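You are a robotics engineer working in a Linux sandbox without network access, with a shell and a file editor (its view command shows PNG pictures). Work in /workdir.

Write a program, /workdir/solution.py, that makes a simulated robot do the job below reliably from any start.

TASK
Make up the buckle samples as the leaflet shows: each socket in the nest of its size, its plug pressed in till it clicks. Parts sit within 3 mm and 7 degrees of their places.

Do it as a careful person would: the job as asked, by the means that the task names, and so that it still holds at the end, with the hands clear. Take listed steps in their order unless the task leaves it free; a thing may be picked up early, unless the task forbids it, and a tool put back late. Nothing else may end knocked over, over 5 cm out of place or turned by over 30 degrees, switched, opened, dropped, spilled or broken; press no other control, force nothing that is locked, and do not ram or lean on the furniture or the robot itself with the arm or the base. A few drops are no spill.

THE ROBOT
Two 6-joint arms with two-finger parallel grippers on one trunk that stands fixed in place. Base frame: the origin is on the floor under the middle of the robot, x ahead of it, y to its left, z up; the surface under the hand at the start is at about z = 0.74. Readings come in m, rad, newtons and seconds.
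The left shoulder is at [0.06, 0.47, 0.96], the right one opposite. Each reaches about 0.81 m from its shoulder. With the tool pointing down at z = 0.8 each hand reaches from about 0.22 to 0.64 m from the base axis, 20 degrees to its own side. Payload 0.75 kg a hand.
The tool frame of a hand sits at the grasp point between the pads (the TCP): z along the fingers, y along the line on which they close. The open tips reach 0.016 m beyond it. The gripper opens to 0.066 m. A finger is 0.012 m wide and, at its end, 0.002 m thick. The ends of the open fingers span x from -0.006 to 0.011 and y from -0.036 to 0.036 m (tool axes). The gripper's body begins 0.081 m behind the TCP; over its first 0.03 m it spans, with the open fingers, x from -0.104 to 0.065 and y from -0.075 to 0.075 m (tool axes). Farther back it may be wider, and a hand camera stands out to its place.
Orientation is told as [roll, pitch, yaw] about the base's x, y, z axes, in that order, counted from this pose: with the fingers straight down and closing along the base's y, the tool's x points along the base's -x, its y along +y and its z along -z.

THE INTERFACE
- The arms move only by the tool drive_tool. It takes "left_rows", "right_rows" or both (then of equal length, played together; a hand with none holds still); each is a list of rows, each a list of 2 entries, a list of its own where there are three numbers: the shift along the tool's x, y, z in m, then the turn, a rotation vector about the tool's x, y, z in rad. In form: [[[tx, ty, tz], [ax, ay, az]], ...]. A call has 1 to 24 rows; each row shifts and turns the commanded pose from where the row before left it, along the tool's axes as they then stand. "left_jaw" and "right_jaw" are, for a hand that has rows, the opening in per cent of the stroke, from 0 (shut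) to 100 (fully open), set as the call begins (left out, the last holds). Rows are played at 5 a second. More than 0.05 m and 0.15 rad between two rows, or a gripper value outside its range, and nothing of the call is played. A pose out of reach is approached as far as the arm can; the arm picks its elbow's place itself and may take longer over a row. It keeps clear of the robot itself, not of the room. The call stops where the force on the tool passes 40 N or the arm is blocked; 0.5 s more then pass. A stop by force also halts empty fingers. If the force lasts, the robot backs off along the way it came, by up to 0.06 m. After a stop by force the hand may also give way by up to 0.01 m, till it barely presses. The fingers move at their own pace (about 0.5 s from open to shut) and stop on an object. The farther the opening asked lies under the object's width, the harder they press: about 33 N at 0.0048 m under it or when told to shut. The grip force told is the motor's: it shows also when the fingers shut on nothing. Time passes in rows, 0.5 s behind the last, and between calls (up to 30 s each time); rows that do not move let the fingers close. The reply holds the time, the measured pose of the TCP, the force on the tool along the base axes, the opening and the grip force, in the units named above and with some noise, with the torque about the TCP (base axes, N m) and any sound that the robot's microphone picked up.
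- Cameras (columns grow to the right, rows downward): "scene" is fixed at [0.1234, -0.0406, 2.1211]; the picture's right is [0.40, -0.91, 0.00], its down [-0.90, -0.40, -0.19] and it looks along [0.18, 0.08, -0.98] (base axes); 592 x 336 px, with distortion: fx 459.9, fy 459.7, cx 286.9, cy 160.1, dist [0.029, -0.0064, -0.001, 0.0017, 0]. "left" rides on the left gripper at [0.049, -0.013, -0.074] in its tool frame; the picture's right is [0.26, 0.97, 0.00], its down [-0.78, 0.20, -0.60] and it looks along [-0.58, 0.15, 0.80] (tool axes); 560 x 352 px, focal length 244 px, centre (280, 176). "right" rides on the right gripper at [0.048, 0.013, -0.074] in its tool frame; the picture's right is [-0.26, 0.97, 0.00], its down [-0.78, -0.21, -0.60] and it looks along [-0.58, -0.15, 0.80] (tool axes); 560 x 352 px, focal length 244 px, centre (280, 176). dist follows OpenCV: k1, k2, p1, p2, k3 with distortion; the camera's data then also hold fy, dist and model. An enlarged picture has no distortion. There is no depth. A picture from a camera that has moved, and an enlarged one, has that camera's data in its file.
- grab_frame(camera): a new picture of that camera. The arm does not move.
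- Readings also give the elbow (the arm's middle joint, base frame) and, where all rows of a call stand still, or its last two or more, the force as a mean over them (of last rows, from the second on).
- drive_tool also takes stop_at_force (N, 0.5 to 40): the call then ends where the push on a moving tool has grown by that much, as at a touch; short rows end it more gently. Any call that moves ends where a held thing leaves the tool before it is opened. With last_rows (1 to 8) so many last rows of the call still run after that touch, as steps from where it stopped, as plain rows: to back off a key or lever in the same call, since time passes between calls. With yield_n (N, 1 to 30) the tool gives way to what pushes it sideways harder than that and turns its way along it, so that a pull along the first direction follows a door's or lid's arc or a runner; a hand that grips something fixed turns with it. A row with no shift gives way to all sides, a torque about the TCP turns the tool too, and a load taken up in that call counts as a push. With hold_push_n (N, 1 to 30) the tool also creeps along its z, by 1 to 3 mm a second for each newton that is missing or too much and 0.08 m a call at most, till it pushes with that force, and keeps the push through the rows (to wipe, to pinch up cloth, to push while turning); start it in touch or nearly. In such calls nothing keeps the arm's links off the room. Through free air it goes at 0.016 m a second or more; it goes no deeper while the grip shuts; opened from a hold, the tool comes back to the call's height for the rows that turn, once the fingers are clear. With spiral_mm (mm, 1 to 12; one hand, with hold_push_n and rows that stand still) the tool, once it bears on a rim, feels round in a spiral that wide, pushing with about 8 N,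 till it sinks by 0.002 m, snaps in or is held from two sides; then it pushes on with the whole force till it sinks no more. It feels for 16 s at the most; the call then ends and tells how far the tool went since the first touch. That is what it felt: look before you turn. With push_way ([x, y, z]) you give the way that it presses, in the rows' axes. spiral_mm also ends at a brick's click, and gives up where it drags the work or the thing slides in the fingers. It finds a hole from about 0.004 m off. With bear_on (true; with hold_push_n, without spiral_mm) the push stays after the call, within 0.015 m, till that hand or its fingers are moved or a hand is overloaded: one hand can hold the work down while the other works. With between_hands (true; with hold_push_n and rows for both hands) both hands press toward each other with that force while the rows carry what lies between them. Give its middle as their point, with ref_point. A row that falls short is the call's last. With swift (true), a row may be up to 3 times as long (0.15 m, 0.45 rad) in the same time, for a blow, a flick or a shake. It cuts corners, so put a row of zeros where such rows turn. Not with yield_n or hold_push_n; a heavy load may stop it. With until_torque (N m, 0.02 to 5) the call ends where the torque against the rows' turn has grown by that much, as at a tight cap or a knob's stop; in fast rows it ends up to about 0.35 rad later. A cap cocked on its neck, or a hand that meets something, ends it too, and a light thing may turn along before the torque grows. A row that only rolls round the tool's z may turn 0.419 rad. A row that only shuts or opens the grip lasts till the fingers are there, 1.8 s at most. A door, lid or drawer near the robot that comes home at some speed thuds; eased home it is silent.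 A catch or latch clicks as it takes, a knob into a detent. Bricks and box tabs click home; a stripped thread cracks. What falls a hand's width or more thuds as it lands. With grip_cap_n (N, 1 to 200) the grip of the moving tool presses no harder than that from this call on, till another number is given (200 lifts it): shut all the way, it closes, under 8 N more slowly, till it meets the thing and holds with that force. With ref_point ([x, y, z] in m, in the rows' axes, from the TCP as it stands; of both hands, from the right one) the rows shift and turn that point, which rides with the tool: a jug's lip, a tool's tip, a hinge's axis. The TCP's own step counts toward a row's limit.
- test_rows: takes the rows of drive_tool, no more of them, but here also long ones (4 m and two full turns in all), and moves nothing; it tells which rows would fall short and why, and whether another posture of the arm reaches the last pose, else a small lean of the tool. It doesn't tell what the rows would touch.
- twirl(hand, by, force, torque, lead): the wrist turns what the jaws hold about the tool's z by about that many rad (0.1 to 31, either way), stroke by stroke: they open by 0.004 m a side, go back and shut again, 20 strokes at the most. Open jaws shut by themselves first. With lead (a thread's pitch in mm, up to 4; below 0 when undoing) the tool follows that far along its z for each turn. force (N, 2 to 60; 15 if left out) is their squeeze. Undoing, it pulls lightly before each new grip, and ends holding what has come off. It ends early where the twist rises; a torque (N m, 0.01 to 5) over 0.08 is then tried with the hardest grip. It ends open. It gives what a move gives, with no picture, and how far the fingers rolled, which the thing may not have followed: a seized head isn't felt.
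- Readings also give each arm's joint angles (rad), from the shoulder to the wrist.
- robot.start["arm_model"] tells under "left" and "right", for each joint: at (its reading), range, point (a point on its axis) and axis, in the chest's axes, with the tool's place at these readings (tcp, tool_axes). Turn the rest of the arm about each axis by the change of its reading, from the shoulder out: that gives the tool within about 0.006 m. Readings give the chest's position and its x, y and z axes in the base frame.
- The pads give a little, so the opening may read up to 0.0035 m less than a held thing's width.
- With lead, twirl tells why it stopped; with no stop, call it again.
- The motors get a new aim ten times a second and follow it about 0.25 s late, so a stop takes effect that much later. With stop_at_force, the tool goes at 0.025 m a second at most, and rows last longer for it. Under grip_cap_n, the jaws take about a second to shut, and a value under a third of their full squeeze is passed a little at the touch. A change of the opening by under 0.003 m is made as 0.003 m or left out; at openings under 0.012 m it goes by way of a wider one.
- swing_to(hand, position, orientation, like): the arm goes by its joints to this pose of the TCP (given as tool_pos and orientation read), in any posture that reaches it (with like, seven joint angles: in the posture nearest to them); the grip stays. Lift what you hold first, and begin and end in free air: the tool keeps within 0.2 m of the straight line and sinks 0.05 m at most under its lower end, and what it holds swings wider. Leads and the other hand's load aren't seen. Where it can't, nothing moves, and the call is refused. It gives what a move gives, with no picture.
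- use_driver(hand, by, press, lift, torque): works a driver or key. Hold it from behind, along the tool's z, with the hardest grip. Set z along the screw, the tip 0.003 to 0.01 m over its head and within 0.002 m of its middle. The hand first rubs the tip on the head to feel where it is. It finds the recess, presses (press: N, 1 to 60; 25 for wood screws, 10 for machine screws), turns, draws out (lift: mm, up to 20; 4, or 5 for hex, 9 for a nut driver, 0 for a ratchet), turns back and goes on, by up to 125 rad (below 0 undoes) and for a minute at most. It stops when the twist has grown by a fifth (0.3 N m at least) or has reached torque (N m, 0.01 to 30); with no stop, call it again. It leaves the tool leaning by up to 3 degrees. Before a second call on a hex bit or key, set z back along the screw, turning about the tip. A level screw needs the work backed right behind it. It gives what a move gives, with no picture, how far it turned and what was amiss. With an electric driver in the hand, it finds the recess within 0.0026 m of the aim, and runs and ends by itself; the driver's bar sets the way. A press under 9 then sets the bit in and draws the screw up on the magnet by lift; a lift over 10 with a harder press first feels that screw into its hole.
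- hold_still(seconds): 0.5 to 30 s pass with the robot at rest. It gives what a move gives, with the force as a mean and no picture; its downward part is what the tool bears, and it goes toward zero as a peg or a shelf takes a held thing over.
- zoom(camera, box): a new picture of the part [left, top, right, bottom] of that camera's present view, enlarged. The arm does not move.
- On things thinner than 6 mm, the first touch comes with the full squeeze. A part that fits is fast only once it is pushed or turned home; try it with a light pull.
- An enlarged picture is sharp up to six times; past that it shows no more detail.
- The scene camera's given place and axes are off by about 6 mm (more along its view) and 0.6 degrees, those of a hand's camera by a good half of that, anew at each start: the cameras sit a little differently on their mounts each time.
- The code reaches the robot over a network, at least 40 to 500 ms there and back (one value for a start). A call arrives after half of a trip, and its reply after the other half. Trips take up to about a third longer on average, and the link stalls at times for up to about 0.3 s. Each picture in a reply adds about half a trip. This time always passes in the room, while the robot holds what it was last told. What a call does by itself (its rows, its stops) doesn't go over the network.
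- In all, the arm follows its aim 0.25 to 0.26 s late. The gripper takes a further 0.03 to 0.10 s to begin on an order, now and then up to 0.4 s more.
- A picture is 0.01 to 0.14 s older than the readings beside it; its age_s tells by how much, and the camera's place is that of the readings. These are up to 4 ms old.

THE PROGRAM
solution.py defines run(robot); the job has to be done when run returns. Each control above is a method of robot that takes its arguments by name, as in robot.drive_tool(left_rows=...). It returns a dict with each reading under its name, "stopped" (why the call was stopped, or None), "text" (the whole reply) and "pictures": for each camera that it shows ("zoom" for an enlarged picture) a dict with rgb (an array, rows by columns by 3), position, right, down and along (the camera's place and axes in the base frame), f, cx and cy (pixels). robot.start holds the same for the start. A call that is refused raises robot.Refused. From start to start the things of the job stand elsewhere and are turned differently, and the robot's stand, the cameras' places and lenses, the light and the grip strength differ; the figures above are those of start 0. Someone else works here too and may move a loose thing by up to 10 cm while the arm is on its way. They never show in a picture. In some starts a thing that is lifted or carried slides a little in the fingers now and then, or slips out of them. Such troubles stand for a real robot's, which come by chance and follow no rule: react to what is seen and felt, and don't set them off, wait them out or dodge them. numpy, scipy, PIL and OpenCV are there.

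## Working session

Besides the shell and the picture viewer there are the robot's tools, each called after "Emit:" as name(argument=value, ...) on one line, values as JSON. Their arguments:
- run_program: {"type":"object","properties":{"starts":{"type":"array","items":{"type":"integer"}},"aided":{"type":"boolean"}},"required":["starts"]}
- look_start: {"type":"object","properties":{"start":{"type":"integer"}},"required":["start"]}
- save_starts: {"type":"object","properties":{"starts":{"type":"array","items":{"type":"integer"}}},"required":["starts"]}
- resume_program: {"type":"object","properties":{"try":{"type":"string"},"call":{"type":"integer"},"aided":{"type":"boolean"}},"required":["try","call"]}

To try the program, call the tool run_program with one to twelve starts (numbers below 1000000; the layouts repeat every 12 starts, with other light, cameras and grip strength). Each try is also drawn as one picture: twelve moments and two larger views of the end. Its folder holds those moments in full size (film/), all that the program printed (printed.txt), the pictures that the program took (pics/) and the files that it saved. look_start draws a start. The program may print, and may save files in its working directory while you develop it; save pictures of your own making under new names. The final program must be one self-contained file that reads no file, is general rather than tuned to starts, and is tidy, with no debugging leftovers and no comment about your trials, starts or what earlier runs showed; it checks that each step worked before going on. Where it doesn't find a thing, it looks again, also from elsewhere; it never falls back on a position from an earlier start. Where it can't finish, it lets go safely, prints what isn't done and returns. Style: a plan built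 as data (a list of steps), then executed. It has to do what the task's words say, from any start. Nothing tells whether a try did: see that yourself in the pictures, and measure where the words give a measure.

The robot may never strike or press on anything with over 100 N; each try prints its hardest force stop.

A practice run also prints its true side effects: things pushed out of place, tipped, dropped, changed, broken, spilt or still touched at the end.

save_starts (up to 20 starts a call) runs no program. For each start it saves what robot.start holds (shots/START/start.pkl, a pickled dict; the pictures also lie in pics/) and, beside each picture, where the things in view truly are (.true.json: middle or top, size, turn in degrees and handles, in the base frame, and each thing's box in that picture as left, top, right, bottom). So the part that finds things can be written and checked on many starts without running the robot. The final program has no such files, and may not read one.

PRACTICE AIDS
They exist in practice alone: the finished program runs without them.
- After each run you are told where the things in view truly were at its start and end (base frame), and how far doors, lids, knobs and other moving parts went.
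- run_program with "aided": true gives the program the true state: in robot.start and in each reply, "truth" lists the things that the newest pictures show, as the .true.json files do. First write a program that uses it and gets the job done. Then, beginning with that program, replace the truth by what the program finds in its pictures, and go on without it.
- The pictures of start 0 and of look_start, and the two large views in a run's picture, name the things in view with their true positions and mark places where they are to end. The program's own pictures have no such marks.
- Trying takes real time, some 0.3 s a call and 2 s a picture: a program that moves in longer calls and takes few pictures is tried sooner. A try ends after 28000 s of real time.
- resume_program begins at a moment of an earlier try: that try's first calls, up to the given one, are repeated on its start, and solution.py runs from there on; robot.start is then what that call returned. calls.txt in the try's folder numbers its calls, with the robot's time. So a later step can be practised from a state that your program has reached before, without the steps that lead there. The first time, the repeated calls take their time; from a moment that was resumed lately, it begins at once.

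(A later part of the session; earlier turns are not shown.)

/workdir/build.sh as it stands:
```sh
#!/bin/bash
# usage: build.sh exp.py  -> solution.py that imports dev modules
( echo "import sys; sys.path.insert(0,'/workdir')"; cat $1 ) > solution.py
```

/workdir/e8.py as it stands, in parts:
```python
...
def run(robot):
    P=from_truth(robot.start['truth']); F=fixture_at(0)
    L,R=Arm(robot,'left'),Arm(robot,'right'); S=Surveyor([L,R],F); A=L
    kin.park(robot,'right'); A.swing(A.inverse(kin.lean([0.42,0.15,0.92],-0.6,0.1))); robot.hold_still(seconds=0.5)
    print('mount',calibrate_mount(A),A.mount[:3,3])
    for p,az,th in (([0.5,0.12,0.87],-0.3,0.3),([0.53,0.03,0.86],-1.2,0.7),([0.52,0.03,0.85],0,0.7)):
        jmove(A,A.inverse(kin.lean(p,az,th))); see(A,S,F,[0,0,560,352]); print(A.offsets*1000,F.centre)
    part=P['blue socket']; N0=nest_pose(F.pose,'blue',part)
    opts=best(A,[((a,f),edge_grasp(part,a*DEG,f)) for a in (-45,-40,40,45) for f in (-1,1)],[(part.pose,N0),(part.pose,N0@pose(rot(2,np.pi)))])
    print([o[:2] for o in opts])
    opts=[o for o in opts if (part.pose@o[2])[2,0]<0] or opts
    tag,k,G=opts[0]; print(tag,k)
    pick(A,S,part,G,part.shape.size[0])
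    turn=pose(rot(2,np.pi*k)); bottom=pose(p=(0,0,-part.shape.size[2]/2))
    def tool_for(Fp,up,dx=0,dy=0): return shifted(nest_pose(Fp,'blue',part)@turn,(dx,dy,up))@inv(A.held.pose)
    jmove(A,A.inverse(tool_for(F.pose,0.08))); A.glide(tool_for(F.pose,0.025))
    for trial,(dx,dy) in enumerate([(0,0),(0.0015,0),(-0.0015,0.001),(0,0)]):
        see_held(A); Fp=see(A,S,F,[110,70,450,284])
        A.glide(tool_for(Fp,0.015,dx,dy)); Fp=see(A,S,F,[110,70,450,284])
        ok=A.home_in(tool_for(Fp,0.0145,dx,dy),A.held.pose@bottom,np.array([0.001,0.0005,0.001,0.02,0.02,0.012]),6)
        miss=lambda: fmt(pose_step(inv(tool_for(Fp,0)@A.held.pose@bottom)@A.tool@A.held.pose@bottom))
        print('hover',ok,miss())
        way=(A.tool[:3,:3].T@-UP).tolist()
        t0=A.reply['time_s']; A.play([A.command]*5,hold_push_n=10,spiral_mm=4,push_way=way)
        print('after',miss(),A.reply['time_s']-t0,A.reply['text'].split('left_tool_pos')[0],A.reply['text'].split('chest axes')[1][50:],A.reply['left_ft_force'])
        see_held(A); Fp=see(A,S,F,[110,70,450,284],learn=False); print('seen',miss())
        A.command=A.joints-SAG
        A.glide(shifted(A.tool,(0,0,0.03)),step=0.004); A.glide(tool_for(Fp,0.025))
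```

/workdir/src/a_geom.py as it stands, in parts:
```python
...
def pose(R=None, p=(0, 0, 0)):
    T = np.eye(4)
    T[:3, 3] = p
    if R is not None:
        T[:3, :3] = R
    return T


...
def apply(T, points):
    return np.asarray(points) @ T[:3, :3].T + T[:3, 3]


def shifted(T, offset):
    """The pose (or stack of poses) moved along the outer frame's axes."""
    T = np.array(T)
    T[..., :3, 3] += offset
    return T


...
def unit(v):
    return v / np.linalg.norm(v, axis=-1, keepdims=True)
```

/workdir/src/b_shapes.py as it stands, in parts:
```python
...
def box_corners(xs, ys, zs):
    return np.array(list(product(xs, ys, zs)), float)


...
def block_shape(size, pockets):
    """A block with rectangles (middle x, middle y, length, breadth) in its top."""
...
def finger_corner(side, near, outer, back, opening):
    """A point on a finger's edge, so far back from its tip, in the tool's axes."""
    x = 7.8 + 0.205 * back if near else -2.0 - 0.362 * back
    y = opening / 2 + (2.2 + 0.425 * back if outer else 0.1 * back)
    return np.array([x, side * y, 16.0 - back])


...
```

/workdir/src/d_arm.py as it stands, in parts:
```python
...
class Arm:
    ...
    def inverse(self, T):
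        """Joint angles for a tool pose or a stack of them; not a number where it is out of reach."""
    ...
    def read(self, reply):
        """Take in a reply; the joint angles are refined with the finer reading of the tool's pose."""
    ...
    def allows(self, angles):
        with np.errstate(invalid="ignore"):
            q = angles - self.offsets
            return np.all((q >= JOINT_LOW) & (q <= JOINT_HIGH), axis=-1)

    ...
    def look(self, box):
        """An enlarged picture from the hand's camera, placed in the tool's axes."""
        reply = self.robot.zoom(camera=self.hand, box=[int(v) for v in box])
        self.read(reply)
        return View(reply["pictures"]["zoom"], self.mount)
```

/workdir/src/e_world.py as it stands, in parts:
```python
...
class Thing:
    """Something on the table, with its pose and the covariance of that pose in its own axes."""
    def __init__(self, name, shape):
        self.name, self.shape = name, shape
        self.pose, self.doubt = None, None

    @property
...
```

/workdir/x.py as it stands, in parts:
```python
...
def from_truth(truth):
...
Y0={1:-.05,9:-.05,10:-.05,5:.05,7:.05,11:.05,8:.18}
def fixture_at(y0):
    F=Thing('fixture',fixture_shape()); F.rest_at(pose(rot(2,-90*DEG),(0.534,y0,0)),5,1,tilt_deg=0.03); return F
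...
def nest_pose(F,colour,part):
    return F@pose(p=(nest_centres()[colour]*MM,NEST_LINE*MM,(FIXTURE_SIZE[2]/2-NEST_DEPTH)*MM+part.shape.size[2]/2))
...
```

Emit:
run_program(starts=[0], aided=true)

```text
start 0: the program crashed; ended at 4 s after 4 calls; force stops 0; side effects: none; picture: runs/015_start0/film.png
truly, at the start (base frame, m): white buckle socket middle [0.469, 0.38, 0.76], turned -75.0 degrees; red buckle socket middle [0.351, -0.051, 0.761], turned 15.0 degrees; blue buckle socket middle [0.432, 0.101, 0.762], turned 35.0 degrees; green buckle socket middle [0.416, -0.035, 0.764], turned -74.0 degrees; black buckle socket middle [0.622, -0.068, 0.766], turned 150.0 degrees; white buckle plug middle [0.587, 0.053, 0.745], turned 9.0 degrees; red buckle plug middle [0.294, -0.113, 0.746], turned 38.0 degrees; blue buckle plug middle [0.498, -0.265, 0.778], turned -113.0 degrees; green buckle plug middle [0.366, -0.208, 0.777], turned -113.0 degrees; black buckle plug middle [0.454, -0.246, 0.774], turned -113.0 degrees; plug holder middle [0.41, -0.227, 0.758], turned -113.0 degrees; socket holder middle [0.551, 0.245, 0.748], turned -90.0 degrees
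truly, at the end (base frame, m): white buckle socket middle [0.469, 0.38, 0.76], turned -75.0 degrees; red buckle socket middle [0.351, -0.051, 0.761], turned 15.0 degrees; blue buckle socket middle [0.432, 0.101, 0.762], turned 35.0 degrees; green buckle socket middle [0.416, -0.035, 0.764], turned -74.0 degrees; black buckle socket middle [0.622, -0.068, 0.766], turned 150.0 degrees; white buckle plug middle [0.587, 0.053, 0.745], turned 9.0 degrees; red buckle plug middle [0.294, -0.113, 0.746], turned 38.0 degrees; blue buckle plug middle [0.498, -0.265, 0.778], turned -113.0 degrees; green buckle plug middle [0.366, -0.208, 0.777], turned -113.0 degrees; black buckle plug middle [0.454, -0.246, 0.774], turned -113.0 degrees; socket holder middle [0.551, 0.245, 0.748], turned -90.0 degrees; plug holder middle [0.41, -0.227, 0.758], turned -113.0 degrees; buckle leaflet middle [0.817, -0.031, 0.873], turned -88.0 degrees
Traceback (most recent call last):
  File "solution.py", line 7, in run
    print('mount',calibrate_mount(A),A.mount[:3,3])
                  ~~~~~~~~~~~~~~~^^^
  File "/workdir/src/e_world.py", line 82, in calibrate_mount
    view = arm.look([140, 70, 420, 246])
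  File "/workdir/src/d_arm.py", line 157, in look
    self.read(reply)
    ~~~~~~~~~^^^^^^^
  File "/workdir/src/d_arm.py", line 80, in read
    self.opening = reply[self.hand + "_grip_width"]
                   ~~~~~^^^^^^^^^^^^^^^^^^^^^^^^^^^
KeyError: 'left_grip_width'
```

```bash
cd /workdir; python3 - <<'E'
s=open('src/d_arm.py').read()
s=s.replace("""        self.read(reply)
        return View""","""        return View""")
open('src/d_arm.py','w').write(s)
E
sed -i 's/; robot.hold_still(seconds=0.5)/; A.read(robot.hold_still(seconds=0.5))/' e8.py; ./build.sh e8.py
```

```text
(no output)
```

Emit:
run_program(starts=[0], aided=true)

```text
start 0: the program crashed; ended at 17 s after 11 calls; force stops 0; side effects: none; picture: runs/016_start0/film.png
truly, at the start (base frame, m): white buckle socket middle [0.469, 0.38, 0.76], turned -75.0 degrees; red buckle socket middle [0.351, -0.051, 0.761], turned 15.0 degrees; blue buckle socket middle [0.432, 0.101, 0.762], turned 35.0 degrees; green buckle socket middle [0.416, -0.035, 0.764], turned -74.0 degrees; black buckle socket middle [0.622, -0.068, 0.766], turned 150.0 degrees; white buckle plug middle [0.587, 0.053, 0.745], turned 9.0 degrees; red buckle plug middle [0.294, -0.113, 0.746], turned 38.0 degrees; blue buckle plug middle [0.498, -0.265, 0.778], turned -113.0 degrees; green buckle plug middle [0.366, -0.208, 0.777], turned -113.0 degrees; black buckle plug middle [0.454, -0.246, 0.774], turned -113.0 degrees; plug holder middle [0.41, -0.227, 0.758], turned -113.0 degrees; socket holder middle [0.551, 0.245, 0.748], turned -90.0 degrees
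truly, at the end (base frame, m): white buckle socket middle [0.469, 0.38, 0.76], turned -75.0 degrees; red buckle socket middle [0.351, -0.051, 0.761], turned 15.0 degrees; blue buckle socket middle [0.432, 0.101, 0.762], turned 35.0 degrees; green buckle socket middle [0.416, -0.035, 0.764], turned -74.0 degrees; black buckle socket middle [0.622, -0.068, 0.766], turned 150.0 degrees; white buckle plug middle [0.587, 0.053, 0.745], turned 9.0 degrees; red buckle plug middle [0.294, -0.113, 0.746], turned 38.0 degrees; blue buckle plug middle [0.498, -0.265, 0.778], turned -113.0 degrees; green buckle plug middle [0.366, -0.208, 0.777], turned -113.0 degrees; black buckle plug middle [0.454, -0.246, 0.774], turned -113.0 degrees; socket holder middle [0.551, 0.245, 0.748], turned -90.0 degrees; buckle leaflet middle [0.817, -0.031, 0.873], turned -88.0 degrees; plug holder middle [0.41, -0.227, 0.758], turned -113.0 degrees
mount 0.9906685785277067 [ 0.051 -0.015 -0.07 ]
see fixture 0.89 720 innov [0.62 -0.33 -0.86 | 0.68 1.29 -0.81] sd [0.13 0.15 0.22 | 0.22 0.15 0.10]
[  5.973   0.776   2.369 -23.64   -7.654  -5.903] [ 0.534 -0.003  0.751]
see fixture 0.85 416 innov [-1.26 -0.98 -2.34 | -0.23 0.28 0.38] sd [0.53 0.22 0.42 | 0.32 0.16 0.11]
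[  6.956   1.633  -4.4   -28.393  -3.208   2.119] [ 0.534 -0.004  0.751]
see fixture 0.90 303 innov [2.30 -2.00 0.81 | -0.01 -0.23 -0.33] sd [0.25 0.46 0.44 | 0.21 0.15 0.18]
[  9.981   3.456  -6.761 -28.827   1.224   4.049] [ 0.534 -0.003  0.751]
[]
Traceback (most recent call last):
  File "solution.py", line 14, in run
    tag,k,G=opts[0]; print(tag,k)
            ~~~~^^^
IndexError: list index out of range
```

```bash
cd /workdir; cat > src/f_plan.py <<'E'


# ------------------------------------------------------------------ room for the hand

HAND_BOXES = (((-20, 29), (-75, 75), (-97, -70)), ((29, 66), (-25, 25), (-95, -68)),
              ((-117, 15), (-25, 25), (-135, -93)), ((-30, 30), (-30, 30), (-220, -135)))
PAD = np.array([2.9, 0.0, 16.0]) * MM


def box_skin(box, spacing):
    grid = np.array(list(product(*(np.linspace(a, b, 2 + int((b - a) / spacing)) for a, b in box))))
    return grid[np.any((grid == np.min(box, axis=1)) | (grid == np.max(box, axis=1)), axis=1)]


HAND_BODY = np.vstack([box_skin(box, spacing) for box, spacing in zip(HAND_BOXES, (13, 13, 16, 40))])


def hand_points(opening, coarse=False):
    """Points on the hand, in the tool's axes, and the room that each should have."""
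    backs = (0, 66) if coarse else np.arange(0, 80, 6)
    points = []
    for side, outer, back in product((-1, 1), (0, 1), backs):
        far, near = (finger_corner(side, near, outer, min(back, 60), opening / MM) for near in (0, 1))
        near[0] += np.clip(back - 48, 0, 14) * 0.65
        points += list(np.linspace(far, near, 2 if coarse else 2 + back // 16) - [0, 0, max(back - 60, 0)])
    body = np.vstack([box_corners(*box) for box in HAND_BOXES]) if coarse else HAND_BODY
    points = np.vstack([points, body]) * MM
    return points, 0.8 * MM + 0.05 * (PAD[2] - points[:, 2])


def box_distance(points, thing):
    outside = np.abs(apply(inv(thing.pose), points)) - thing.shape.size / 2
    return np.linalg.norm(outside.clip(0), axis=-1) + outside.max(axis=-1).clip(None, 0)


def room_left(poses, points, room, things):
    """The least distance, beyond the room wanted, from points riding on poses to the things."""
    cloud = np.einsum("nij,pj->npi", poses[:, :3, :3], points) + poses[:, None, :3, 3]
    low, high = cloud.min(axis=(0, 1)), cloud.max(axis=(0, 1))
    least = np.inf
    for thing in things:
        corners = apply(thing.pose, thing.shape.corners)
        if np.all(corners.max(axis=0) > low - 0.03) and np.all(corners.min(axis=0) < high + 0.03):
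            least = min(least, np.min(box_distance(cloud, thing) - room))
    return least


def lowest(poses, points):
    return np.min(poses[..., 2, :3] @ points.T, axis=-1) + poses[..., 2, 3]


# ------------------------------------------------------------------ choosing grasps

Grasp = namedtuple("Grasp", "pose width cost final")
Move = namedtuple("Move", "arm grasp source target final cost")
HALF_TURN = pose(rot(2, np.pi))


def grasps_of(part):
    """Ways to hold a part, as tool poses in its axes. Only the final ones serve to put it in its place."""
    size, plug = part.shape.size, part.kind == "plug"
    x, _, z = size / 2
    top = z - (12 if plug else 5) * MM
    spots = [(0, (0, 0, top), 3.0, 0.0, True), (0, (0, 0, top), 0.3, 0.4, True),
             (1, (0, 0, z - 10 * MM), 3.0, FACE_COST, True)]
    spots += [(1, (side * (x - 6 * MM), 0, z - 6 * MM), 2.0, 1.5, False) for side in (-1, 1)]
    if plug:
        spots += [(2, (0, 0, 0), 0.3, 3.0, False)]
    else:
        spots += [(0, (0, 0, 11 * MM - z), 0.3, 1.0, False), (1, (0, 0, 13 * MM - z), 2.0, 1.0, False),
                  (2, (0, 0, 0), 0.3, 2.0, False)]
    grasps = []
    for (axis, spot, depth, cost, final), angle, flip in product(spots, np.arange(0, 360, 5) * DEG, (-1, 1)):
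        closing = np.eye(3)[axis] * flip
        along = rot(axis, angle) @ np.eye(3)[axis - 1]
        R = np.c_[np.cross(closing, along), closing, along]
        if along @ unit(np.add(spot, 1e-9)) < 0.65 or axis == 2:
            grasps.append(Grasp(pose(R, spot + along * depth * MM - R @ PAD), size[axis], cost, final))
    return grasps


FACE_COST = 0.3


def entry_opening(grasp):
    return min(FULL_OPENING, grasp.width + 12 * MM)


def strain(arm, tools, rise, exact):
    """How awkward tool poses are for the arm: infinite if it cannot be there, above them and behind them."""
    points, room = hand_points(FULL_OPENING, coarse=True)
    cost = np.full(tools.shape[:-2], np.inf)
    able = np.all(tools[..., 2, :3] @ points.T + tools[..., 2, 3:] - room > TABLE_Z, axis=-1)
    tools = tools[able]
    q = arm.inverse(np.array([tools, shifted(tools, rise * UP), tools @ pose(p=(0, 0, -0.04))]) @ np.eye(4))
    with np.errstate(invalid="ignore"):
        steady = np.all(np.abs(q - q[0]) < 1.2, axis=(0, 2))
        weight = 2.0 if exact else 1.0
        load = (weight * 30 * (0.7 - q[0, :, 2]).clip(0) ** 2 + weight * 25 * (0.55 - q[:, :, 4].min(axis=0)).clip(0) ** 2
                + weight * 200 * (q[0, :, 1] - arm.offsets[1] - 1.12).clip(0) ** 2
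                + 0.1 * q[0, :, 3] ** 2 + 0.05 * q[0, :, 5] ** 2 + 1.0 * (1 + tools[:, 2, 2]))
    cost[able] = np.where(arm.allows(q).all(axis=0) & steady, load, np.inf)
    return cost


def crowding(tool, opening, things, rise):
    """Cost of the things around the hand at a pose, on its way in and on its way up."""
    poses = np.array([tool @ pose(p=(0, 0, -back)) for back in (0, 0.02, 0.04)])
    points, room = hand_points(opening)
    others = [thing for thing in things if thing.pose is not None]
    left = room_left(np.vstack([poses, [shifted(tool, rise * UP / 2)]]), points, room, others)
    return np.inf if left < 0 else 150 * max(0.0, 0.005 - left)


def spare_places(part, things):
    """Poses on free bits of the table in which a part can wait for another grasp."""
    spots = np.array(list(product(np.arange(0.26, 0.47, 0.04), np.arange(-0.28, 0.37, 0.04), [TABLE_Z + 0.005])))
    free = np.min([box_distance(spots, thing) for thing in things if thing.pose is not None], axis=0)
    order = [k for k in np.argsort(np.hypot(spots[:, 0] - 0.34, spots[:, 1]) - 2 * free.clip(0, 0.09))
             if free[k] > np.linalg.norm(part.shape.size[::2]) / 2 + 0.012][:40]
    lying = [(rot(0, np.pi / 2), part.shape.size[1], 1.0, 360)]
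    standing = [(np.eye(3), part.shape.size[2], 0.0, 180)] if part.kind == "socket" else []
    places = [(pose(rot(2, yaw * DEG) @ R, (*spots[k, :2], TABLE_Z + height / 2)), cost + 20 * max(0, 0.09 - free[k]))
              for k in order for R, height, cost, turn in lying + standing for yaw in range(0, turn, 15)]
    return np.array([T for T, _ in places]), np.array([cost for _, cost in places])


class Planner:
    """Finds an arm and a grasp that take a part to its goal, by way of a spare place if need be."""

    def __init__(self, arms, part, goal, things):
        self.arms, self.part, self.goal = arms, part, goal
        self.things = [thing for thing in things if thing is not part]
        self.grasps = grasps_of(part)
        self.poses = np.array([grasp.pose for grasp in self.grasps])
        self.twins = [int(np.argmin(np.abs(self.poses - HALF_TURN @ T).sum(axis=(1, 2)))) for T in self.poses]

    def rated(self, arm, T, exact, rise=0.045):
        """Cost of each grasp with the part at a pose."""
        cost = strain(arm, T @ self.poses, rise, exact)
        for k in np.flatnonzero(np.isfinite(cost)):
            grasp = self.grasps[k]
            opening = min(FULL_OPENING, grasp.width + 6 * MM) if exact else entry_opening(grasp)
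            cost[k] += crowding(T @ grasp.pose, opening, self.things, rise) if grasp.final or not exact else np.inf
        return cost

    def moves(self):
        own = np.array([grasp.cost for grasp in self.grasps])
        picks = {arm: self.rated(arm, self.part.pose, False) + own for arm in self.arms}
        ends = {arm: self.rated(arm, self.goal, True) for arm in self.arms}
        found = []
        for arm, turned in product(self.arms, (False, True)):
            cost = picks[arm] + (ends[arm][self.twins] if turned else ends[arm])
            k = np.argmin(cost)
            found.append([Move(arm, self.grasps[k], self.part.pose, self.goal @ HALF_TURN if turned else self.goal,
                               True, cost[k])])
        best = min(found, key=lambda moves: moves[0].cost)
        least = min(np.min(ends[arm] + own) for arm in self.arms)
        if best[0].cost > least + DETOUR_COST:
            detour = self.detour(picks, {arm: ends[arm] + own for arm in self.arms})
            if detour and sum(move.cost for move in detour) + DETOUR_COST < best[0].cost:
                best = detour
        return best if np.isfinite(best[0].cost) else None

    def legs(self, places, costs):
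        """For each spare place, the cost of each of the better grasps of each arm there."""
        options = [(arm, k) for arm in self.arms for k in np.argsort(costs[arm])[:60] if np.isfinite(costs[arm][k])]
        table = [strain(arm, places @ self.poses[k], 0.045, False) + costs[arm][k] for arm, k in options]
        return options, np.array(table).reshape(len(options), len(places))

    def cheapest(self, options, column, place):
        for i in np.argsort(column)[:6]:
            arm, k = options[i]
            if np.isfinite(column[i]):
                cost = column[i] + crowding(place @ self.poses[k], entry_opening(self.grasps[k]), self.things, 0.045)
                if np.isfinite(cost):
                    return arm, self.grasps[k], cost
        return None

    def detour(self, picks, ends):
        places, extra = spare_places(self.part, self.things)
        (firsts, first_cost), (seconds, second_cost) = self.legs(places, picks), self.legs(places, ends)
        if not firsts or not seconds:
            return None
        total = first_cost.min(axis=0) + second_cost.min(axis=0) + extra
        found = []
        for p in np.argsort(total)[:150]:
            first = self.cheapest(firsts, first_cost[:, p], places[p])
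            second = first and self.cheapest(seconds, second_cost[:, p], places[p])
            if second:
                found.append([Move(*first[:2], self.part.pose, places[p], False, first[2] + extra[p]),
                              Move(*second[:2], places[p], self.goal, True, second[2])])
            if len(found) >= 12:
                break
        return min(found, key=lambda moves: moves[0].cost + moves[1].cost, default=None)


DETOUR_COST = 2.0
E
python3 - <<'E'
s=open('/workdir/src/e_world.py').read()
s=s.replace('''        self.name, self.shape = name, shape
''','''        self.name, self.shape = name, shape
        self.colour, self.kind = name.split()[0], name.split()[-1]
''')
open('/workdir/src/e_world.py','w').write(s)
E
cat >> x.py <<'E'
def box_thing(name,size,T):
    t=Thing(name,block_shape(size,[])); t.pose=T; return t
def furniture(truth):
    out=[]
    for t in truth:
        if 'holder' in t['name']: out.append(box_thing(t['name'],np.array(t['size'])*1000,pose(rot(2,t['yaw']*DEG),t['centre'])))
        if 'leaflet' in t['name']: out.append(box_thing(t['name'],np.array(t['size'])*1000,pose(rot(2,t['yaw']*DEG),t['centre'])))
    return out
def goal_of(F,part):
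    T=nest_pose(F,part.colour,part)
    if part.kind=='plug':
        T=T@pose(p=(0,0,-part.shape.size[2]+(32+0.4*WEBBING[part.colour]+HEAD)*MM))
    return T
def tell(m):
    G=m.grasp.pose; ax=int(np.argmax(np.abs(G[:3,1]))); out='%s %s'%(m.arm.hand[0],'EFZ'[ax])
    for T in (m.source,m.target):
        t=T@G; q=m.arm.inverse(t); out+=' [lean %d cam %s q1 %.2f q2 %.2f q3 %.1f q4 %.2f]'%(round(np.degrees(np.arccos(-t[2,2]))),'lo' if t[2,0]<0 else 'hi',q[1],q[2],q[3],q[4])
    return out+' c%.1f'%m.cost+('' if m.final else ' at %.2f %.2f %s'%(m.target[0,3],m.target[1,3],'up' if m.target[2,2]>0.9 else 'flat'))
E
cat > p1.py <<'E'
from x import *
import sys,types
for st in map(int,sys.argv[1:]):
    D=pickle.load(open(f'runs/005_start{st}/data.pkl','rb')); rb=types.SimpleNamespace(start=pickle.load(open(f'shots/{st}/start.pkl','rb')))
    P=from_truth(D['truth']); F=fixture_at(Y0.get(st,0)); fu=furniture(D['truth']); arms=[Arm(rb,h) for h in HANDS]
    if st==0: print([t for t in D['truth'] if 'buckle s' not in t['name'] and 'buckle p' not in t['name']])
    things=list(P.values())+[F]+fu; t0=time.time()
    for c,k in product(WEBBING,('socket','plug')):
        part=P[c+' '+k]; g=goal_of(F.pose,part); m=Planner(arms,part,g,things).moves()
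        print(st,c,k,' => '.join(tell(x) for x in m) if m else 'NONE'); part.pose=g
    print(time.time()-t0)
E
python3 p1.py 0 1; grep -h leaflet -A12 shots/0/pics/*scene.true.json | tr -d '\n ' | head -c 600
```

```text
[]
0 white socket l E [lean 5 cam lo q1 0.48 q2 1.87 q3 0.1 q4 0.71] [lean 5 cam lo q1 1.01 q2 0.80 q3 0.1 q4 1.26] c0.0
0 white plug NONE
0 red socket l F [lean 20 cam lo q1 1.08 q2 0.74 q3 0.4 q4 1.29] [lean 20 cam lo q1 1.04 q2 0.78 q3 -0.3 q4 1.13] c0.6
0 red plug NONE
0 blue socket l F [lean 30 cam hi q1 0.97 q2 1.03 q3 -0.5 q4 1.38] [lean 30 cam hi q1 1.14 q2 0.65 q3 -0.5 q4 1.08] c1.1
0 blue plug r F [lean 50 cam hi q1 0.57 q2 1.99 q3 1.5 q4 0.72] [lean 50 cam hi q1 1.13 q2 0.75 q3 0.9 q4 0.92] c1.6
0 green socket r F [lean 30 cam lo q1 0.81 q2 1.34 q3 0.6 q4 0.87] [lean 30 cam lo q1 1.07 q2 0.77 q3 0.5 q4 1.05] c0.8
0 green plug r E [lean 25 cam lo q1 0.41 q2 2.01 q3 -0.7 q4 0.72] [lean 25 cam lo q1 1.03 q2 0.74 q3 -0.4 q4 1.09] c0.5
0 black socket r E [lean 35 cam lo q1 1.10 q2 0.73 q3 0.4 q4 0.80] [lean 35 cam lo q1 0.78 q2 1.35 q3 -0.7 q4 0.67] c1.1
0 black plug r E [lean 10 cam lo q1 0.52 q2 1.73 q3 -0.2 q4 0.80] [lean 10 cam lo q1 0.95 q2 0.84 q3 -0.1 q4 1.22] c0.1
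9.08967924118042
1 white socket l E [lean 15 cam lo q1 0.73 q2 1.42 q3 -0.2 q4 0.80] [lean 15 cam lo q1 1.04 q2 0.77 q3 0.2 q4 1.15] c0.1
1 white plug NONE
1 red socket r F [lean 50 cam lo q1 1.17 q2 0.78 q3 0.7 q4 0.47] [lean 50 cam lo q1 1.08 q2 0.97 q3 0.6 q4 1.77] c2.4 at 0.30 -0.08 up => l F [lean 30 cam lo q1 1.02 q2 0.92 q3 0.6 q4 1.13] [lean 30 cam lo q1 1.12 q2 0.67 q3 -0.5 q4 1.08] c0.9
1 red plug NONE
1 blue socket r F [lean 30 cam lo q1 0.87 q2 1.22 q3 -0.3 q4 0.56] [lean 30 cam lo q1 1.12 q2 0.67 q3 0.5 q4 1.08] c0.7
1 blue plug r E [lean 30 cam lo q1 0.89 q2 1.10 q3 -0.2 q4 0.65] [lean 30 cam lo q1 1.05 q2 0.75 q3 -0.5 q4 1.03] c0.4
1 green socket r F [lean 20 cam lo q1 1.04 q2 0.81 q3 0.2 q4 1.02] [lean 20 cam lo q1 1.00 q2 0.86 q3 0.3 q4 1.11] c0.5
1 green plug r E [lean 15 cam lo q1 0.59 q2 1.62 q3 -0.1 q4 0.69] [lean 15 cam lo q1 0.96 q2 0.84 q3 -0.2 q4 1.15] c0.1
1 black socket l E [lean 10 cam lo q1 0.98 q2 0.85 q3 0.0 q4 1.13] [lean 10 cam lo q1 0.97 q2 0.89 q3 0.0 q4 1.12] c0.0 at 0.38 -0.04 up => r F [lean 5 cam hi q1 0.92 q2 0.99 q3 0.0 q4 1.31] [lean 5 cam hi q1 0.91 q2 0.97 q3 0.1 q4 1.21] c0.5
1 black plug r E [lean 5 cam lo q1 1.04 q2 0.72 q3 -0.0 q4 1.30] [lean 5 cam lo q1 0.88 q2 0.97 q3 -0.1 q4 1.22] c0.0
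8.321407556533813
```

```bash
cd /workdir; cat > p2.py <<'E'
from x import *
import sys,types
st=0
D=pickle.load(open(f'runs/005_start{st}/data.pkl','rb')); rb=types.SimpleNamespace(start=pickle.load(open(f'shots/{st}/start.pkl','rb')))
P=from_truth(D['truth']); F=fixture_at(Y0.get(st,0)); arms=[Arm(rb,h) for h in HANDS]
things=list(P.values())+[F]
part=P['red plug']; print(part.pose); pl=Planner(arms,part,goal_of(F.pose,part),things)
for a in arms:
    s=strain(a,part.pose@pl.poses,0.045,False); r=pl.rated(a,part.pose,False); print(np.isfinite(s).sum(),np.isfinite(r).sum())
    e=pl.rated(a,pl.goal,True); print(np.isfinite(e).sum())
E
python3 p2.py; python3 -c "
import json;print([t for t in json.load(open('shots/0/pics/000_scene.true.json'))])" | head -c 3000; ls shots/0/pics
```

```text
[[ 0.788  0.     0.616  0.294]
 [ 0.616  0.    -0.788 -0.113]
 [-0.     1.     0.     0.746]
 [ 0.     0.     0.     1.   ]]
18 18
66
94 74
0
['time_s', 'things']
000_left.json
000_left.png
000_left.true.json
000_right.json
000_right.png
000_right.true.json
000_scene.json
000_scene.png
000_scene.true.json
```

```bash
cd /workdir; cat >> p2.py <<'E'
a=arms[0]; e=pl.rated(a,pl.goal,True); s=strain(a,pl.goal@pl.poses,0.045,True)
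for k in range(len(e)):
    if np.isfinite(s[k]) and pl.grasps[k].final and abs(pl.poses[k][0,1])>0.9: t=pl.goal@pl.poses[k]; print(k,np.round(t[:3,2],2),np.round(t[2,0],2),'%.2f %.2f'%(s[k],e[k]))
E
python3 p2.py | tail -50; python3 -c "
import json;print([t for t in json.load(open('shots/0/pics/000_scene.true.json'))['things'] if 'buckle s' not in t['name'] and 'buckle p' not in t['name']])"
```

```text
60 [ 0.34  0.   -0.94] -0.34 0.11 0.11
61 [ 0.34  0.   -0.94] 0.34 0.32 0.32
62 [ 0.42  0.   -0.91] -0.42 0.15 0.15
63 [ 0.42  0.   -0.91] 0.42 0.34 0.34
64 [ 0.5   0.   -0.87] -0.5 0.22 0.22
65 [ 0.5   0.   -0.87] 0.5 0.37 0.37
66 [ 0.57  0.   -0.82] -0.57 0.30 0.30
67 [ 0.57  0.   -0.82] 0.57 0.41 0.41
68 [ 0.64  0.   -0.77] -0.64 0.40 0.40
69 [ 0.64  0.   -0.77] 0.64 0.45 0.45
70 [ 0.71  0.   -0.71] -0.71 0.52 0.52
71 [ 0.71  0.   -0.71] 0.71 0.52 0.52
72 [ 0.77  0.   -0.64] -0.77 0.65 0.65
73 [ 0.77  0.   -0.64] 0.77 0.60 0.60
74 [ 0.82  0.   -0.57] -0.82 0.80 0.80
75 [ 0.82  0.   -0.57] 0.82 0.69 1.00
76 [ 0.87  0.   -0.5 ] -0.87 0.95 inf
77 [ 0.87  0.   -0.5 ] 0.87 0.79 inf
78 [ 0.91  0.   -0.42] -0.91 1.10 inf
80 [ 0.94  0.   -0.34] -0.94 1.25 inf
82 [ 0.97  0.   -0.26] -0.97 1.38 inf
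84 [ 0.98  0.   -0.17] -0.98 1.52 inf
86 [ 1.    0.   -0.09] -1.0 1.64 inf
162 [ 0.17  0.   -0.98] -0.17 1.64 1.64
163 [ 0.17  0.   -0.98] 0.17 0.75 0.75
164 [ 0.26  0.   -0.97] -0.26 0.07 0.07
165 [ 0.26  0.   -0.97] 0.26 0.31 0.31
166 [ 0.34  0.   -0.94] -0.34 0.11 0.11
167 [ 0.34  0.   -0.94] 0.34 0.32 0.32
168 [ 0.42  0.   -0.91] -0.42 0.15 0.15
169 [ 0.42  0.   -0.91] 0.42 0.34 0.34
170 [ 0.5   0.   -0.87] -0.5 0.22 0.22
171 [ 0.5   0.   -0.87] 0.5 0.37 0.37
172 [ 0.57  0.   -0.82] -0.57 0.30 0.30
173 [ 0.57  0.   -0.82] 0.57 0.40 0.40
174 [ 0.64  0.   -0.77] -0.64 0.40 0.40
175 [ 0.64  0.   -0.77] 0.64 0.45 0.45
176 [ 0.71  0.   -0.71] -0.71 0.52 0.52
177 [ 0.71  0.   -0.71] 0.71 0.52 0.52
178 [ 0.77  0.   -0.64] -0.77 0.65 0.65
179 [ 0.77  0.   -0.64] 0.77 0.59 0.59
180 [ 0.82  0.   -0.57] -0.82 0.80 0.80
181 [ 0.82  0.   -0.57] 0.82 0.69 0.69
182 [ 0.87  0.   -0.5 ] -0.87 0.95 inf
183 [ 0.87  0.   -0.5 ] 0.87 0.79 1.49
184 [ 0.91  0.   -0.42] -0.91 1.10 inf
186 [ 0.94  0.   -0.34] -0.94 1.25 inf
188 [ 0.97  0.   -0.26] -0.97 1.39 inf
190 [ 0.98  0.   -0.17] -0.98 1.52 inf
192 [ 1.    0.   -0.09] -1.0 1.64 inf
[{'name': 'plug holder', 'centre': [0.41, -0.227, 0.758], 'size': [0.084, 0.24, 0.036], 'yaw': -113.0, 'tilt': 0, 'foot_top_z': [0.74, 0.776], 'box': [341, 148, 420, 225]}, {'name': 'socket holder', 'centre': [0.551, 0.245, 0.748], 'size': [0.084, 0.24, 0.016], 'yaw': -90.0, 'tilt': 0, 'foot_top_z': [0.74, 0.756], 'box': [240, 47, 284, 125]}]
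```

```bash
cd /workdir; python3 - <<'E'
s=open('src/f_plan.py').read()
a=s.index('    def moves(self):'); b=s.index('    def legs(')
s=s[:a]+'''    def last_move(self, arm, k, source, cost):
        turned = self.ends[arm][self.twins[k]] < self.ends[arm][k]
        return Move(arm, self.grasps[k], source, self.goal @ HALF_TURN if turned else self.goal, True, cost)

    def moves(self):
        own = np.array([grasp.cost for grasp in self.grasps])
        picks = {arm: self.rated(arm, self.part.pose, False) + own for arm in self.arms}
        ends = {arm: np.minimum(cost, cost[self.twins]) for arm, cost in self.ends.items()}
        direct = {arm: picks[arm] + ends[arm] for arm in self.arms}
        arm = min(self.arms, key=lambda arm: direct[arm].min())
        best = [self.last_move(arm, np.argmin(direct[arm]), self.part.pose, direct[arm].min())]
        if best[0].cost > min(np.min(ends[arm] + own) for arm in self.arms) + DETOUR_COST:
            detour = self.detour(picks, {arm: ends[arm] + own for arm in self.arms})
            if detour and sum(move.cost for move in detour) + DETOUR_COST < best[0].cost:
                best = detour
        return best if np.isfinite(best[0].cost) else None

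'''+s[b:]
s=s.replace('''for T in self.poses]

''','''for T in self.poses]
        self.ends = {arm: self.rated(arm, goal, True) for arm in arms}

''',1)
s=s.replace("return arm, self.grasps[k], cost","return arm, k, cost")
s=s.replace('''[Move(*first[:2], self.part.pose, places[p], False, first[2] + extra[p]),
                              Move(*second[:2], places[p], self.goal, True, second[2])]''','''[Move(first[0], self.grasps[first[1]], self.part.pose, places[p], False, first[2] + extra[p]),
                              self.last_move(*second[:2], places[p], second[2])]''')
s=s.replace("[:60] if","[:90] if")
s=s.replace('''    lying = [(rot(0, np.pi / 2), part''','''    lying = [(rot(0, np.pi / 2 * (-1 if part.pose[2, 1] < -0.5 else 1)), part''')
s=s.replace("0.0, 180)] if","0.0, 360)] if")
open('src/f_plan.py','w').write(s)
s=open('x.py').read()
s=s.replace("def furniture(truth):\n    out=[]\n","def furniture(st):\n    out=[]; truth=json.load(open(f'/workdir/shots/{st%12}/pics/000_scene.true.json'))['things']\n")
open('x.py','w').write(s)
E
sed -i "s/furniture(D\['truth'\])/furniture(st)/; /if st==0: print/d" p1.py; sed -i "s/    things=list(P.values())+\[F\]+fu; t0=time.time()/    things=list(P.values())+[F]+fu; t0=time.time(); print([f.name for f in fu])/" p1.py; (python3 p1.py 0 1 2 3 4 5 > my/pa.txt &  python3 p1.py 6 7 8 9 10 11 > my/pb.txt; wait); cat my/pa.txt my/pb.txt | awk '/NONE|=>|^\[|^[0-9.]+$/ || ($NF ~ /^c/ && substr($NF,2)+0>1.6)' | sed 's/ q3 [-0-9.]*//g; s/lean //g; s/cam //g' | cut -c1-230
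```

```text
['plug holder', 'socket holder']
0 white plug NONE
0 red plug r E [5 hi q1 0.61 q2 1.76 q4 0.81] [5 hi q1 0.78 q2 1.40 q4 1.02] c1.1 at 0.30 -0.04 flat => l E [45 lo q1 1.10 q2 0.97 q4 1.30] [45 hi q1 0.83 q2 1.33 q4 0.69] c1.5
7.469980716705322
['socket holder', 'plug holder']
1 white plug r E [0 lo q1 0.51 q2 1.97 q4 0.67] [0 lo q1 0.44 q2 2.11 q4 0.60] c1.0 at 0.26 -0.20 flat => l E [50 lo q1 1.13 q2 0.95 q4 0.61] [40 hi q1 0.83 q2 1.29 q4 0.71] c1.5
1 red socket r F [50 lo q1 1.17 q2 0.78 q4 0.47] [50 lo q1 0.97 q2 1.20 q4 1.60] c2.4 at 0.34 -0.12 up => l F [30 lo q1 0.95 q2 1.06 q4 0.61] [30 lo q1 1.12 q2 0.67 q4 1.08] c0.7
1 red plug r Z [5 lo q1 1.02 q2 0.92 q4 1.15] [5 lo q1 1.04 q2 0.88 q4 1.15] c4.1 at 0.26 0.08 flat => l E [35 hi q1 1.12 q2 0.86 q4 1.76] [55 lo q1 0.96 q2 1.15 q4 0.80] c1.3
1 black socket l E [10 lo q1 0.98 q2 0.85 q4 1.13] [10 lo q1 0.83 q2 1.16 q4 0.98] c0.0 at 0.38 0.00 up => r F [0 lo q1 0.98 q2 0.86 q4 1.29] [0 lo q1 0.97 q2 0.85 q4 1.32] c0.4
6.569015026092529
['plug holder', 'socket holder']
2 white plug NONE
2 red plug NONE
2 green socket NONE
2 black socket l E [0 lo q1 0.29 q2 2.15 q4 0.70] [0 lo q1 0.98 q2 0.86 q4 1.31] c0.0 at 0.38 0.00 up => r F [10 lo q1 0.84 q2 1.17 q4 0.97] [10 lo q1 1.02 q2 0.77 q4 1.26] c0.4
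7.181092262268066
['plug holder']
3 white plug NONE
3 red plug r Z [0 lo q1 0.56 q2 1.84 q4 0.74] [0 lo q1 0.58 q2 1.80 q4 0.76] c4.0 at 0.34 -0.16 flat => l E [50 lo q1 1.13 q2 0.96 q4 0.68] [40 hi q1 0.83 q2 1.28 q4 0.72] c1.5
3 black socket l F [25 lo q1 1.09 q2 0.71 q4 1.02] [25 lo q1 0.88 q2 1.13 q4 0.73] c0.5 at 0.26 -0.12 up => r F [10 lo q1 0.40 q2 2.00 q4 0.60] [10 lo q1 1.02 q2 0.77 q4 1.26] c0.4
6.209713459014893
['socket holder', 'plug holder']
4 white plug NONE
4 red plug NONE
6.831039190292358
['plug holder', 'socket holder']
5 white plug NONE
5 red socket l F [45 lo q1 1.15 q2 0.76 q4 0.46] [45 lo q1 0.88 q2 1.33 q4 0.91] c3.4 at 0.26 -0.08 up => l F [5 lo q1 1.03 q2 0.82 q4 1.25] [5 lo q1 1.04 q2 0.75 q4 1.30] c0.4
5 red plug l E [10 hi q1 0.88 q2 1.22 q4 1.11] [80 lo q1 0.92 q2 1.65 q4 1.07] c1.7
5 blue plug NONE
5 green socket l F [35 lo q1 1.11 q2 0.75 q4 0.90] [35 lo q1 1.16 q2 0.63 q4 1.05] c2.2
6.300816297531128
['socket holder', 'plug holder']
6 white plug NONE
6 red plug r E [5 hi q1 0.89 q2 1.18 q4 1.14] [5 hi q1 0.66 q2 1.65 q4 0.87] c1.1 at 0.34 -0.12 flat => l E [45 lo q1 1.11 q2 0.94 q4 0.90] [45 hi q1 0.83 q2 1.33 q4 0.69] c1.4
6 blue socket l F [30 hi q1 0.76 q2 1.45 q4 0.42] [30 hi q1 1.14 q2 0.65 q4 1.08] c1.9
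6 blue plug r E [45 lo q1 0.80 q2 1.41 q4 0.15] [45 lo q1 1.17 q2 0.61 q4 1.01] c7.3
6 green socket l E [5 hi q1 0.39 q2 2.00 q4 0.78] [5 hi q1 1.06 q2 0.72 q4 1.44] c0.1 at 0.30 -0.04 up => r F [25 hi q1 1.08 q2 0.76 q4 1.73] [25 hi q1 1.10 q2 0.69 q4 1.13] c0.7
6.410030841827393
['plug holder', 'socket holder']
7 white plug NONE
7 red plug NONE
7 blue plug NONE
7 green socket l E [50 lo q1 0.53 q2 2.14 q4 0.56] [50 lo q1 1.06 q2 0.94 q4 0.84] c2.2
7.139411687850952
['socket holder']
8 white plug NONE
8 red plug l E [25 hi q1 0.94 q2 1.17 q4 1.18] [65 lo q1 0.64 q2 2.04 q4 0.79] c1.7
8 blue plug NONE
8 black plug NONE
6.303532361984253
['socket holder', 'plug holder']
9 white plug NONE
9 blue socket l E [5 hi q1 0.40 q2 2.00 q4 0.79] [5 hi q1 0.43 q2 1.94 q4 0.85] c0.1 at 0.26 0.16 up => r F [30 lo q1 0.99 q2 0.98 q4 0.68] [30 lo q1 1.12 q2 0.67 q4 1.08] c0.7
9 green socket r F [50 lo q1 1.18 q2 0.75 q4 0.75] [50 lo q1 0.94 q2 1.21 q4 0.91] c2.1
9 black socket l E [25 lo q1 1.07 q2 0.74 q4 1.03] [25 lo q1 1.07 q2 0.73 q4 0.90] c0.2 at 0.38 -0.12 up => r F [0 hi q1 0.65 q2 1.52 q4 0.98] [0 hi q1 0.97 q2 0.85 q4 1.32] c0.4
7.165489435195923
['plug holder', 'socket holder']
10 white plug NONE
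10 red plug r E [5 hi q1 0.57 q2 1.84 q4 0.75] [5 hi q1 0.98 q2 1.01 q4 1.24] c1.1 at 0.26 0.04 flat => l E [25 hi q1 1.08 q2 0.87 q4 1.60] [65 lo q1 1.00 q2 1.19 q4 0.86] c1.1
7.166186094284058
['plug holder', 'socket holder']
11 white plug l E [35 lo q1 0.99 q2 1.12 q4 0.44] [55 hi q1 0.68 q2 1.80 q4 0.61] c1.9
11 red plug NONE
11 blue plug NONE
11 green socket NONE
11 black socket l E [0 hi q1 0.71 q2 1.38 q4 1.05] [0 hi q1 0.73 q2 1.34 q4 1.07] c0.0 at 0.38 0.08 up => r F [20 lo q1 0.98 q2 0.92 q4 0.90] [20 lo q1 1.08 q2 0.68 q4 1.19] c0.5
6.656795501708984
```

```bash
cd /workdir; cat > p2.py <<'E'
from x import *
import sys,types
cases={0:['white plug'],2:['white plug','red plug','green socket'],3:['white plug'],4:['white plug','red plug'],5:['white plug','blue plug'],7:['white plug','red plug','blue plug'],8:['white plug','blue plug','black plug'],9:['white plug'],11:['red plug','blue plug','green socket']}
for st in cases:
    D=pickle.load(open(f'runs/005_start{st}/data.pkl','rb')); rb=types.SimpleNamespace(start=pickle.load(open(f'shots/{st}/start.pkl','rb')))
    P=from_truth(D['truth']); F=fixture_at(Y0.get(st,0)); fu=furniture(st); arms=[Arm(rb,h) for h in HANDS]
    things=list(P.values())+[F]+fu
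    for c,k in product(WEBBING,('socket','plug')):
        part=P[c+' '+k]; g=goal_of(F.pose,part)
        if part.name in cases[st]:
            pl=Planner(arms,part,g,things); print(st,part.name,[(int(np.isfinite(strain(a,part.pose@pl.poses,0.045,False)).sum()),int(np.isfinite(pl.rated(a,part.pose,False)).sum()),int(np.isfinite(pl.ends[a]).sum())) for a in arms],len(spare_places(part,pl.things)[0]))
        part.pose=g
E
python3 p2.py
```

```text
0 white plug [(4, 0, 78), (0, 0, 0)] 960
2 white plug [(0, 0, 76), (8, 2, 0)] 960
2 red plug [(53, 50, 71), (74, 74, 0)] 960
2 green socket [(8, 0, 0), (0, 0, 54)] 1920
3 white plug [(0, 0, 81), (2, 0, 0)] 960
4 white plug [(0, 0, 88), (58, 23, 0)] 960
4 red plug [(0, 0, 74), (94, 38, 0)] 960
5 white plug [(0, 0, 97), (84, 72, 0)] 960
5 blue plug [(0, 0, 67), (36, 18, 0)] 960
7 white plug [(0, 0, 89), (0, 0, 0)] 960
7 red plug [(8, 8, 87), (85, 76, 0)] 960
7 blue plug [(0, 0, 47), (95, 77, 0)] 960
8 white plug [(87, 6, 120), (0, 0, 0)] 960
8 blue plug [(0, 0, 95), (17, 2, 0)] 960
8 black plug [(17, 1, 66), (32, 32, 0)] 960
9 white plug [(0, 0, 75), (70, 60, 0)] 960
11 red plug [(0, 0, 77), (90, 80, 0)] 960
11 blue plug [(0, 0, 63), (32, 14, 0)] 960
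11 green socket [(17, 0, 34), (0, 0, 32)] 1920
```

```bash
cd /workdir; cat > p3.py <<'E'
from x import *
import sys,types
cases={2:['red plug'],5:['blue plug'],9:['white plug']}
for st in cases:
    D=pickle.load(open(f'runs/005_start{st}/data.pkl','rb')); rb=types.SimpleNamespace(start=pickle.load(open(f'shots/{st}/start.pkl','rb')))
    P=from_truth(D['truth']); F=fixture_at(Y0.get(st,0)); fu=furniture(st); arms=[Arm(rb,h) for h in HANDS]
    things=list(P.values())+[F]+fu
    for c,k in product(WEBBING,('socket','plug')):
        part=P[c+' '+k]; g=goal_of(F.pose,part)
        if part.name in cases[st]:
            pl=Planner(arms,part,g,things); own=np.array([g.cost for g in pl.grasps])
            picks={a:pl.rated(a,part.pose,False)+own for a in arms}; ends={a:np.minimum(c,c[pl.twins])+own for a,c in pl.ends.items()}
            places,extra=spare_places(part,pl.things); (f,fc),(s,sc)=pl.legs(places,picks),pl.legs(places,ends)
            print(st,len(f),len(s),np.isfinite(fc.min(0)).sum(),np.isfinite(sc.min(0)).sum(),np.isnan(fc).sum(),np.isnan(sc).sum())
            print(sorted(set((round(float(np.degrees(np.arctan2(pl.poses[k][1,2],-pl.poses[k][2,2])))),pl.grasps[k].cost) for a,k in s if abs(pl.poses[k][0,1])>.9)))
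        part.pose=g
E
python3 p3.py
```

```text
2 124 90 960 0 0 0
[(-60, 0.0), (-55, 0.0), (-50, 0.0), (-45, 0.0), (-40, 0.0), (-40, 0.4), (-35, 0.0), (-35, 0.4), (-30, 0.0), (-30, 0.4), (-25, 0.0), (-25, 0.4), (-20, 0.0), (-20, 0.4), (-15, 0.0), (-15, 0.4), (-10, 0.0), (10, 0.0), (15, 0.0), (15, 0.4), (20, 0.0), (20, 0.4), (25, 0.0), (25, 0.4), (30, 0.0), (30, 0.4), (35, 0.0), (35, 0.4), (40, 0.0), (40, 0.4), (45, 0.0), (50, 0.0), (55, 0.0), (60, 0.0)]
5 18 90 0 554 0 0
[(-60, 0.0), (-55, 0.0), (-50, 0.0), (-45, 0.0), (-45, 0.4), (-40, 0.0), (-40, 0.4), (-35, 0.0), (-35, 0.4), (-30, 0.0), (-30, 0.4), (-25, 0.0), (-25, 0.4), (-20, 0.0), (-20, 0.4), (-15, 0.0), (-15, 0.4), (15, 0.0), (15, 0.4), (20, 0.0), (20, 0.4), (25, 0.0), (25, 0.4), (30, 0.0), (30, 0.4), (35, 0.0), (35, 0.4), (40, 0.0), (40, 0.4), (45, 0.0), (45, 0.4), (50, 0.0), (55, 0.0), (60, 0.0)]
9 60 90 932 0 0 0
[(-60, 0.0), (-55, 0.0), (-50, 0.0), (-45, 0.0), (-40, 0.0), (-40, 0.4), (-35, 0.0), (-35, 0.4), (-30, 0.0), (-30, 0.4), (-25, 0.0), (-25, 0.4), (-20, 0.0), (-20, 0.4), (-15, 0.0), (-15, 0.4), (-10, 0.0), (10, 0.0), (15, 0.0), (15, 0.4), (20, 0.0), (20, 0.4), (25, 0.0), (25, 0.4), (30, 0.0), (30, 0.4), (35, 0.0), (35, 0.4), (40, 0.0), (40, 0.4), (45, 0.0), (50, 0.0), (55, 0.0), (60, 0.0)]
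```

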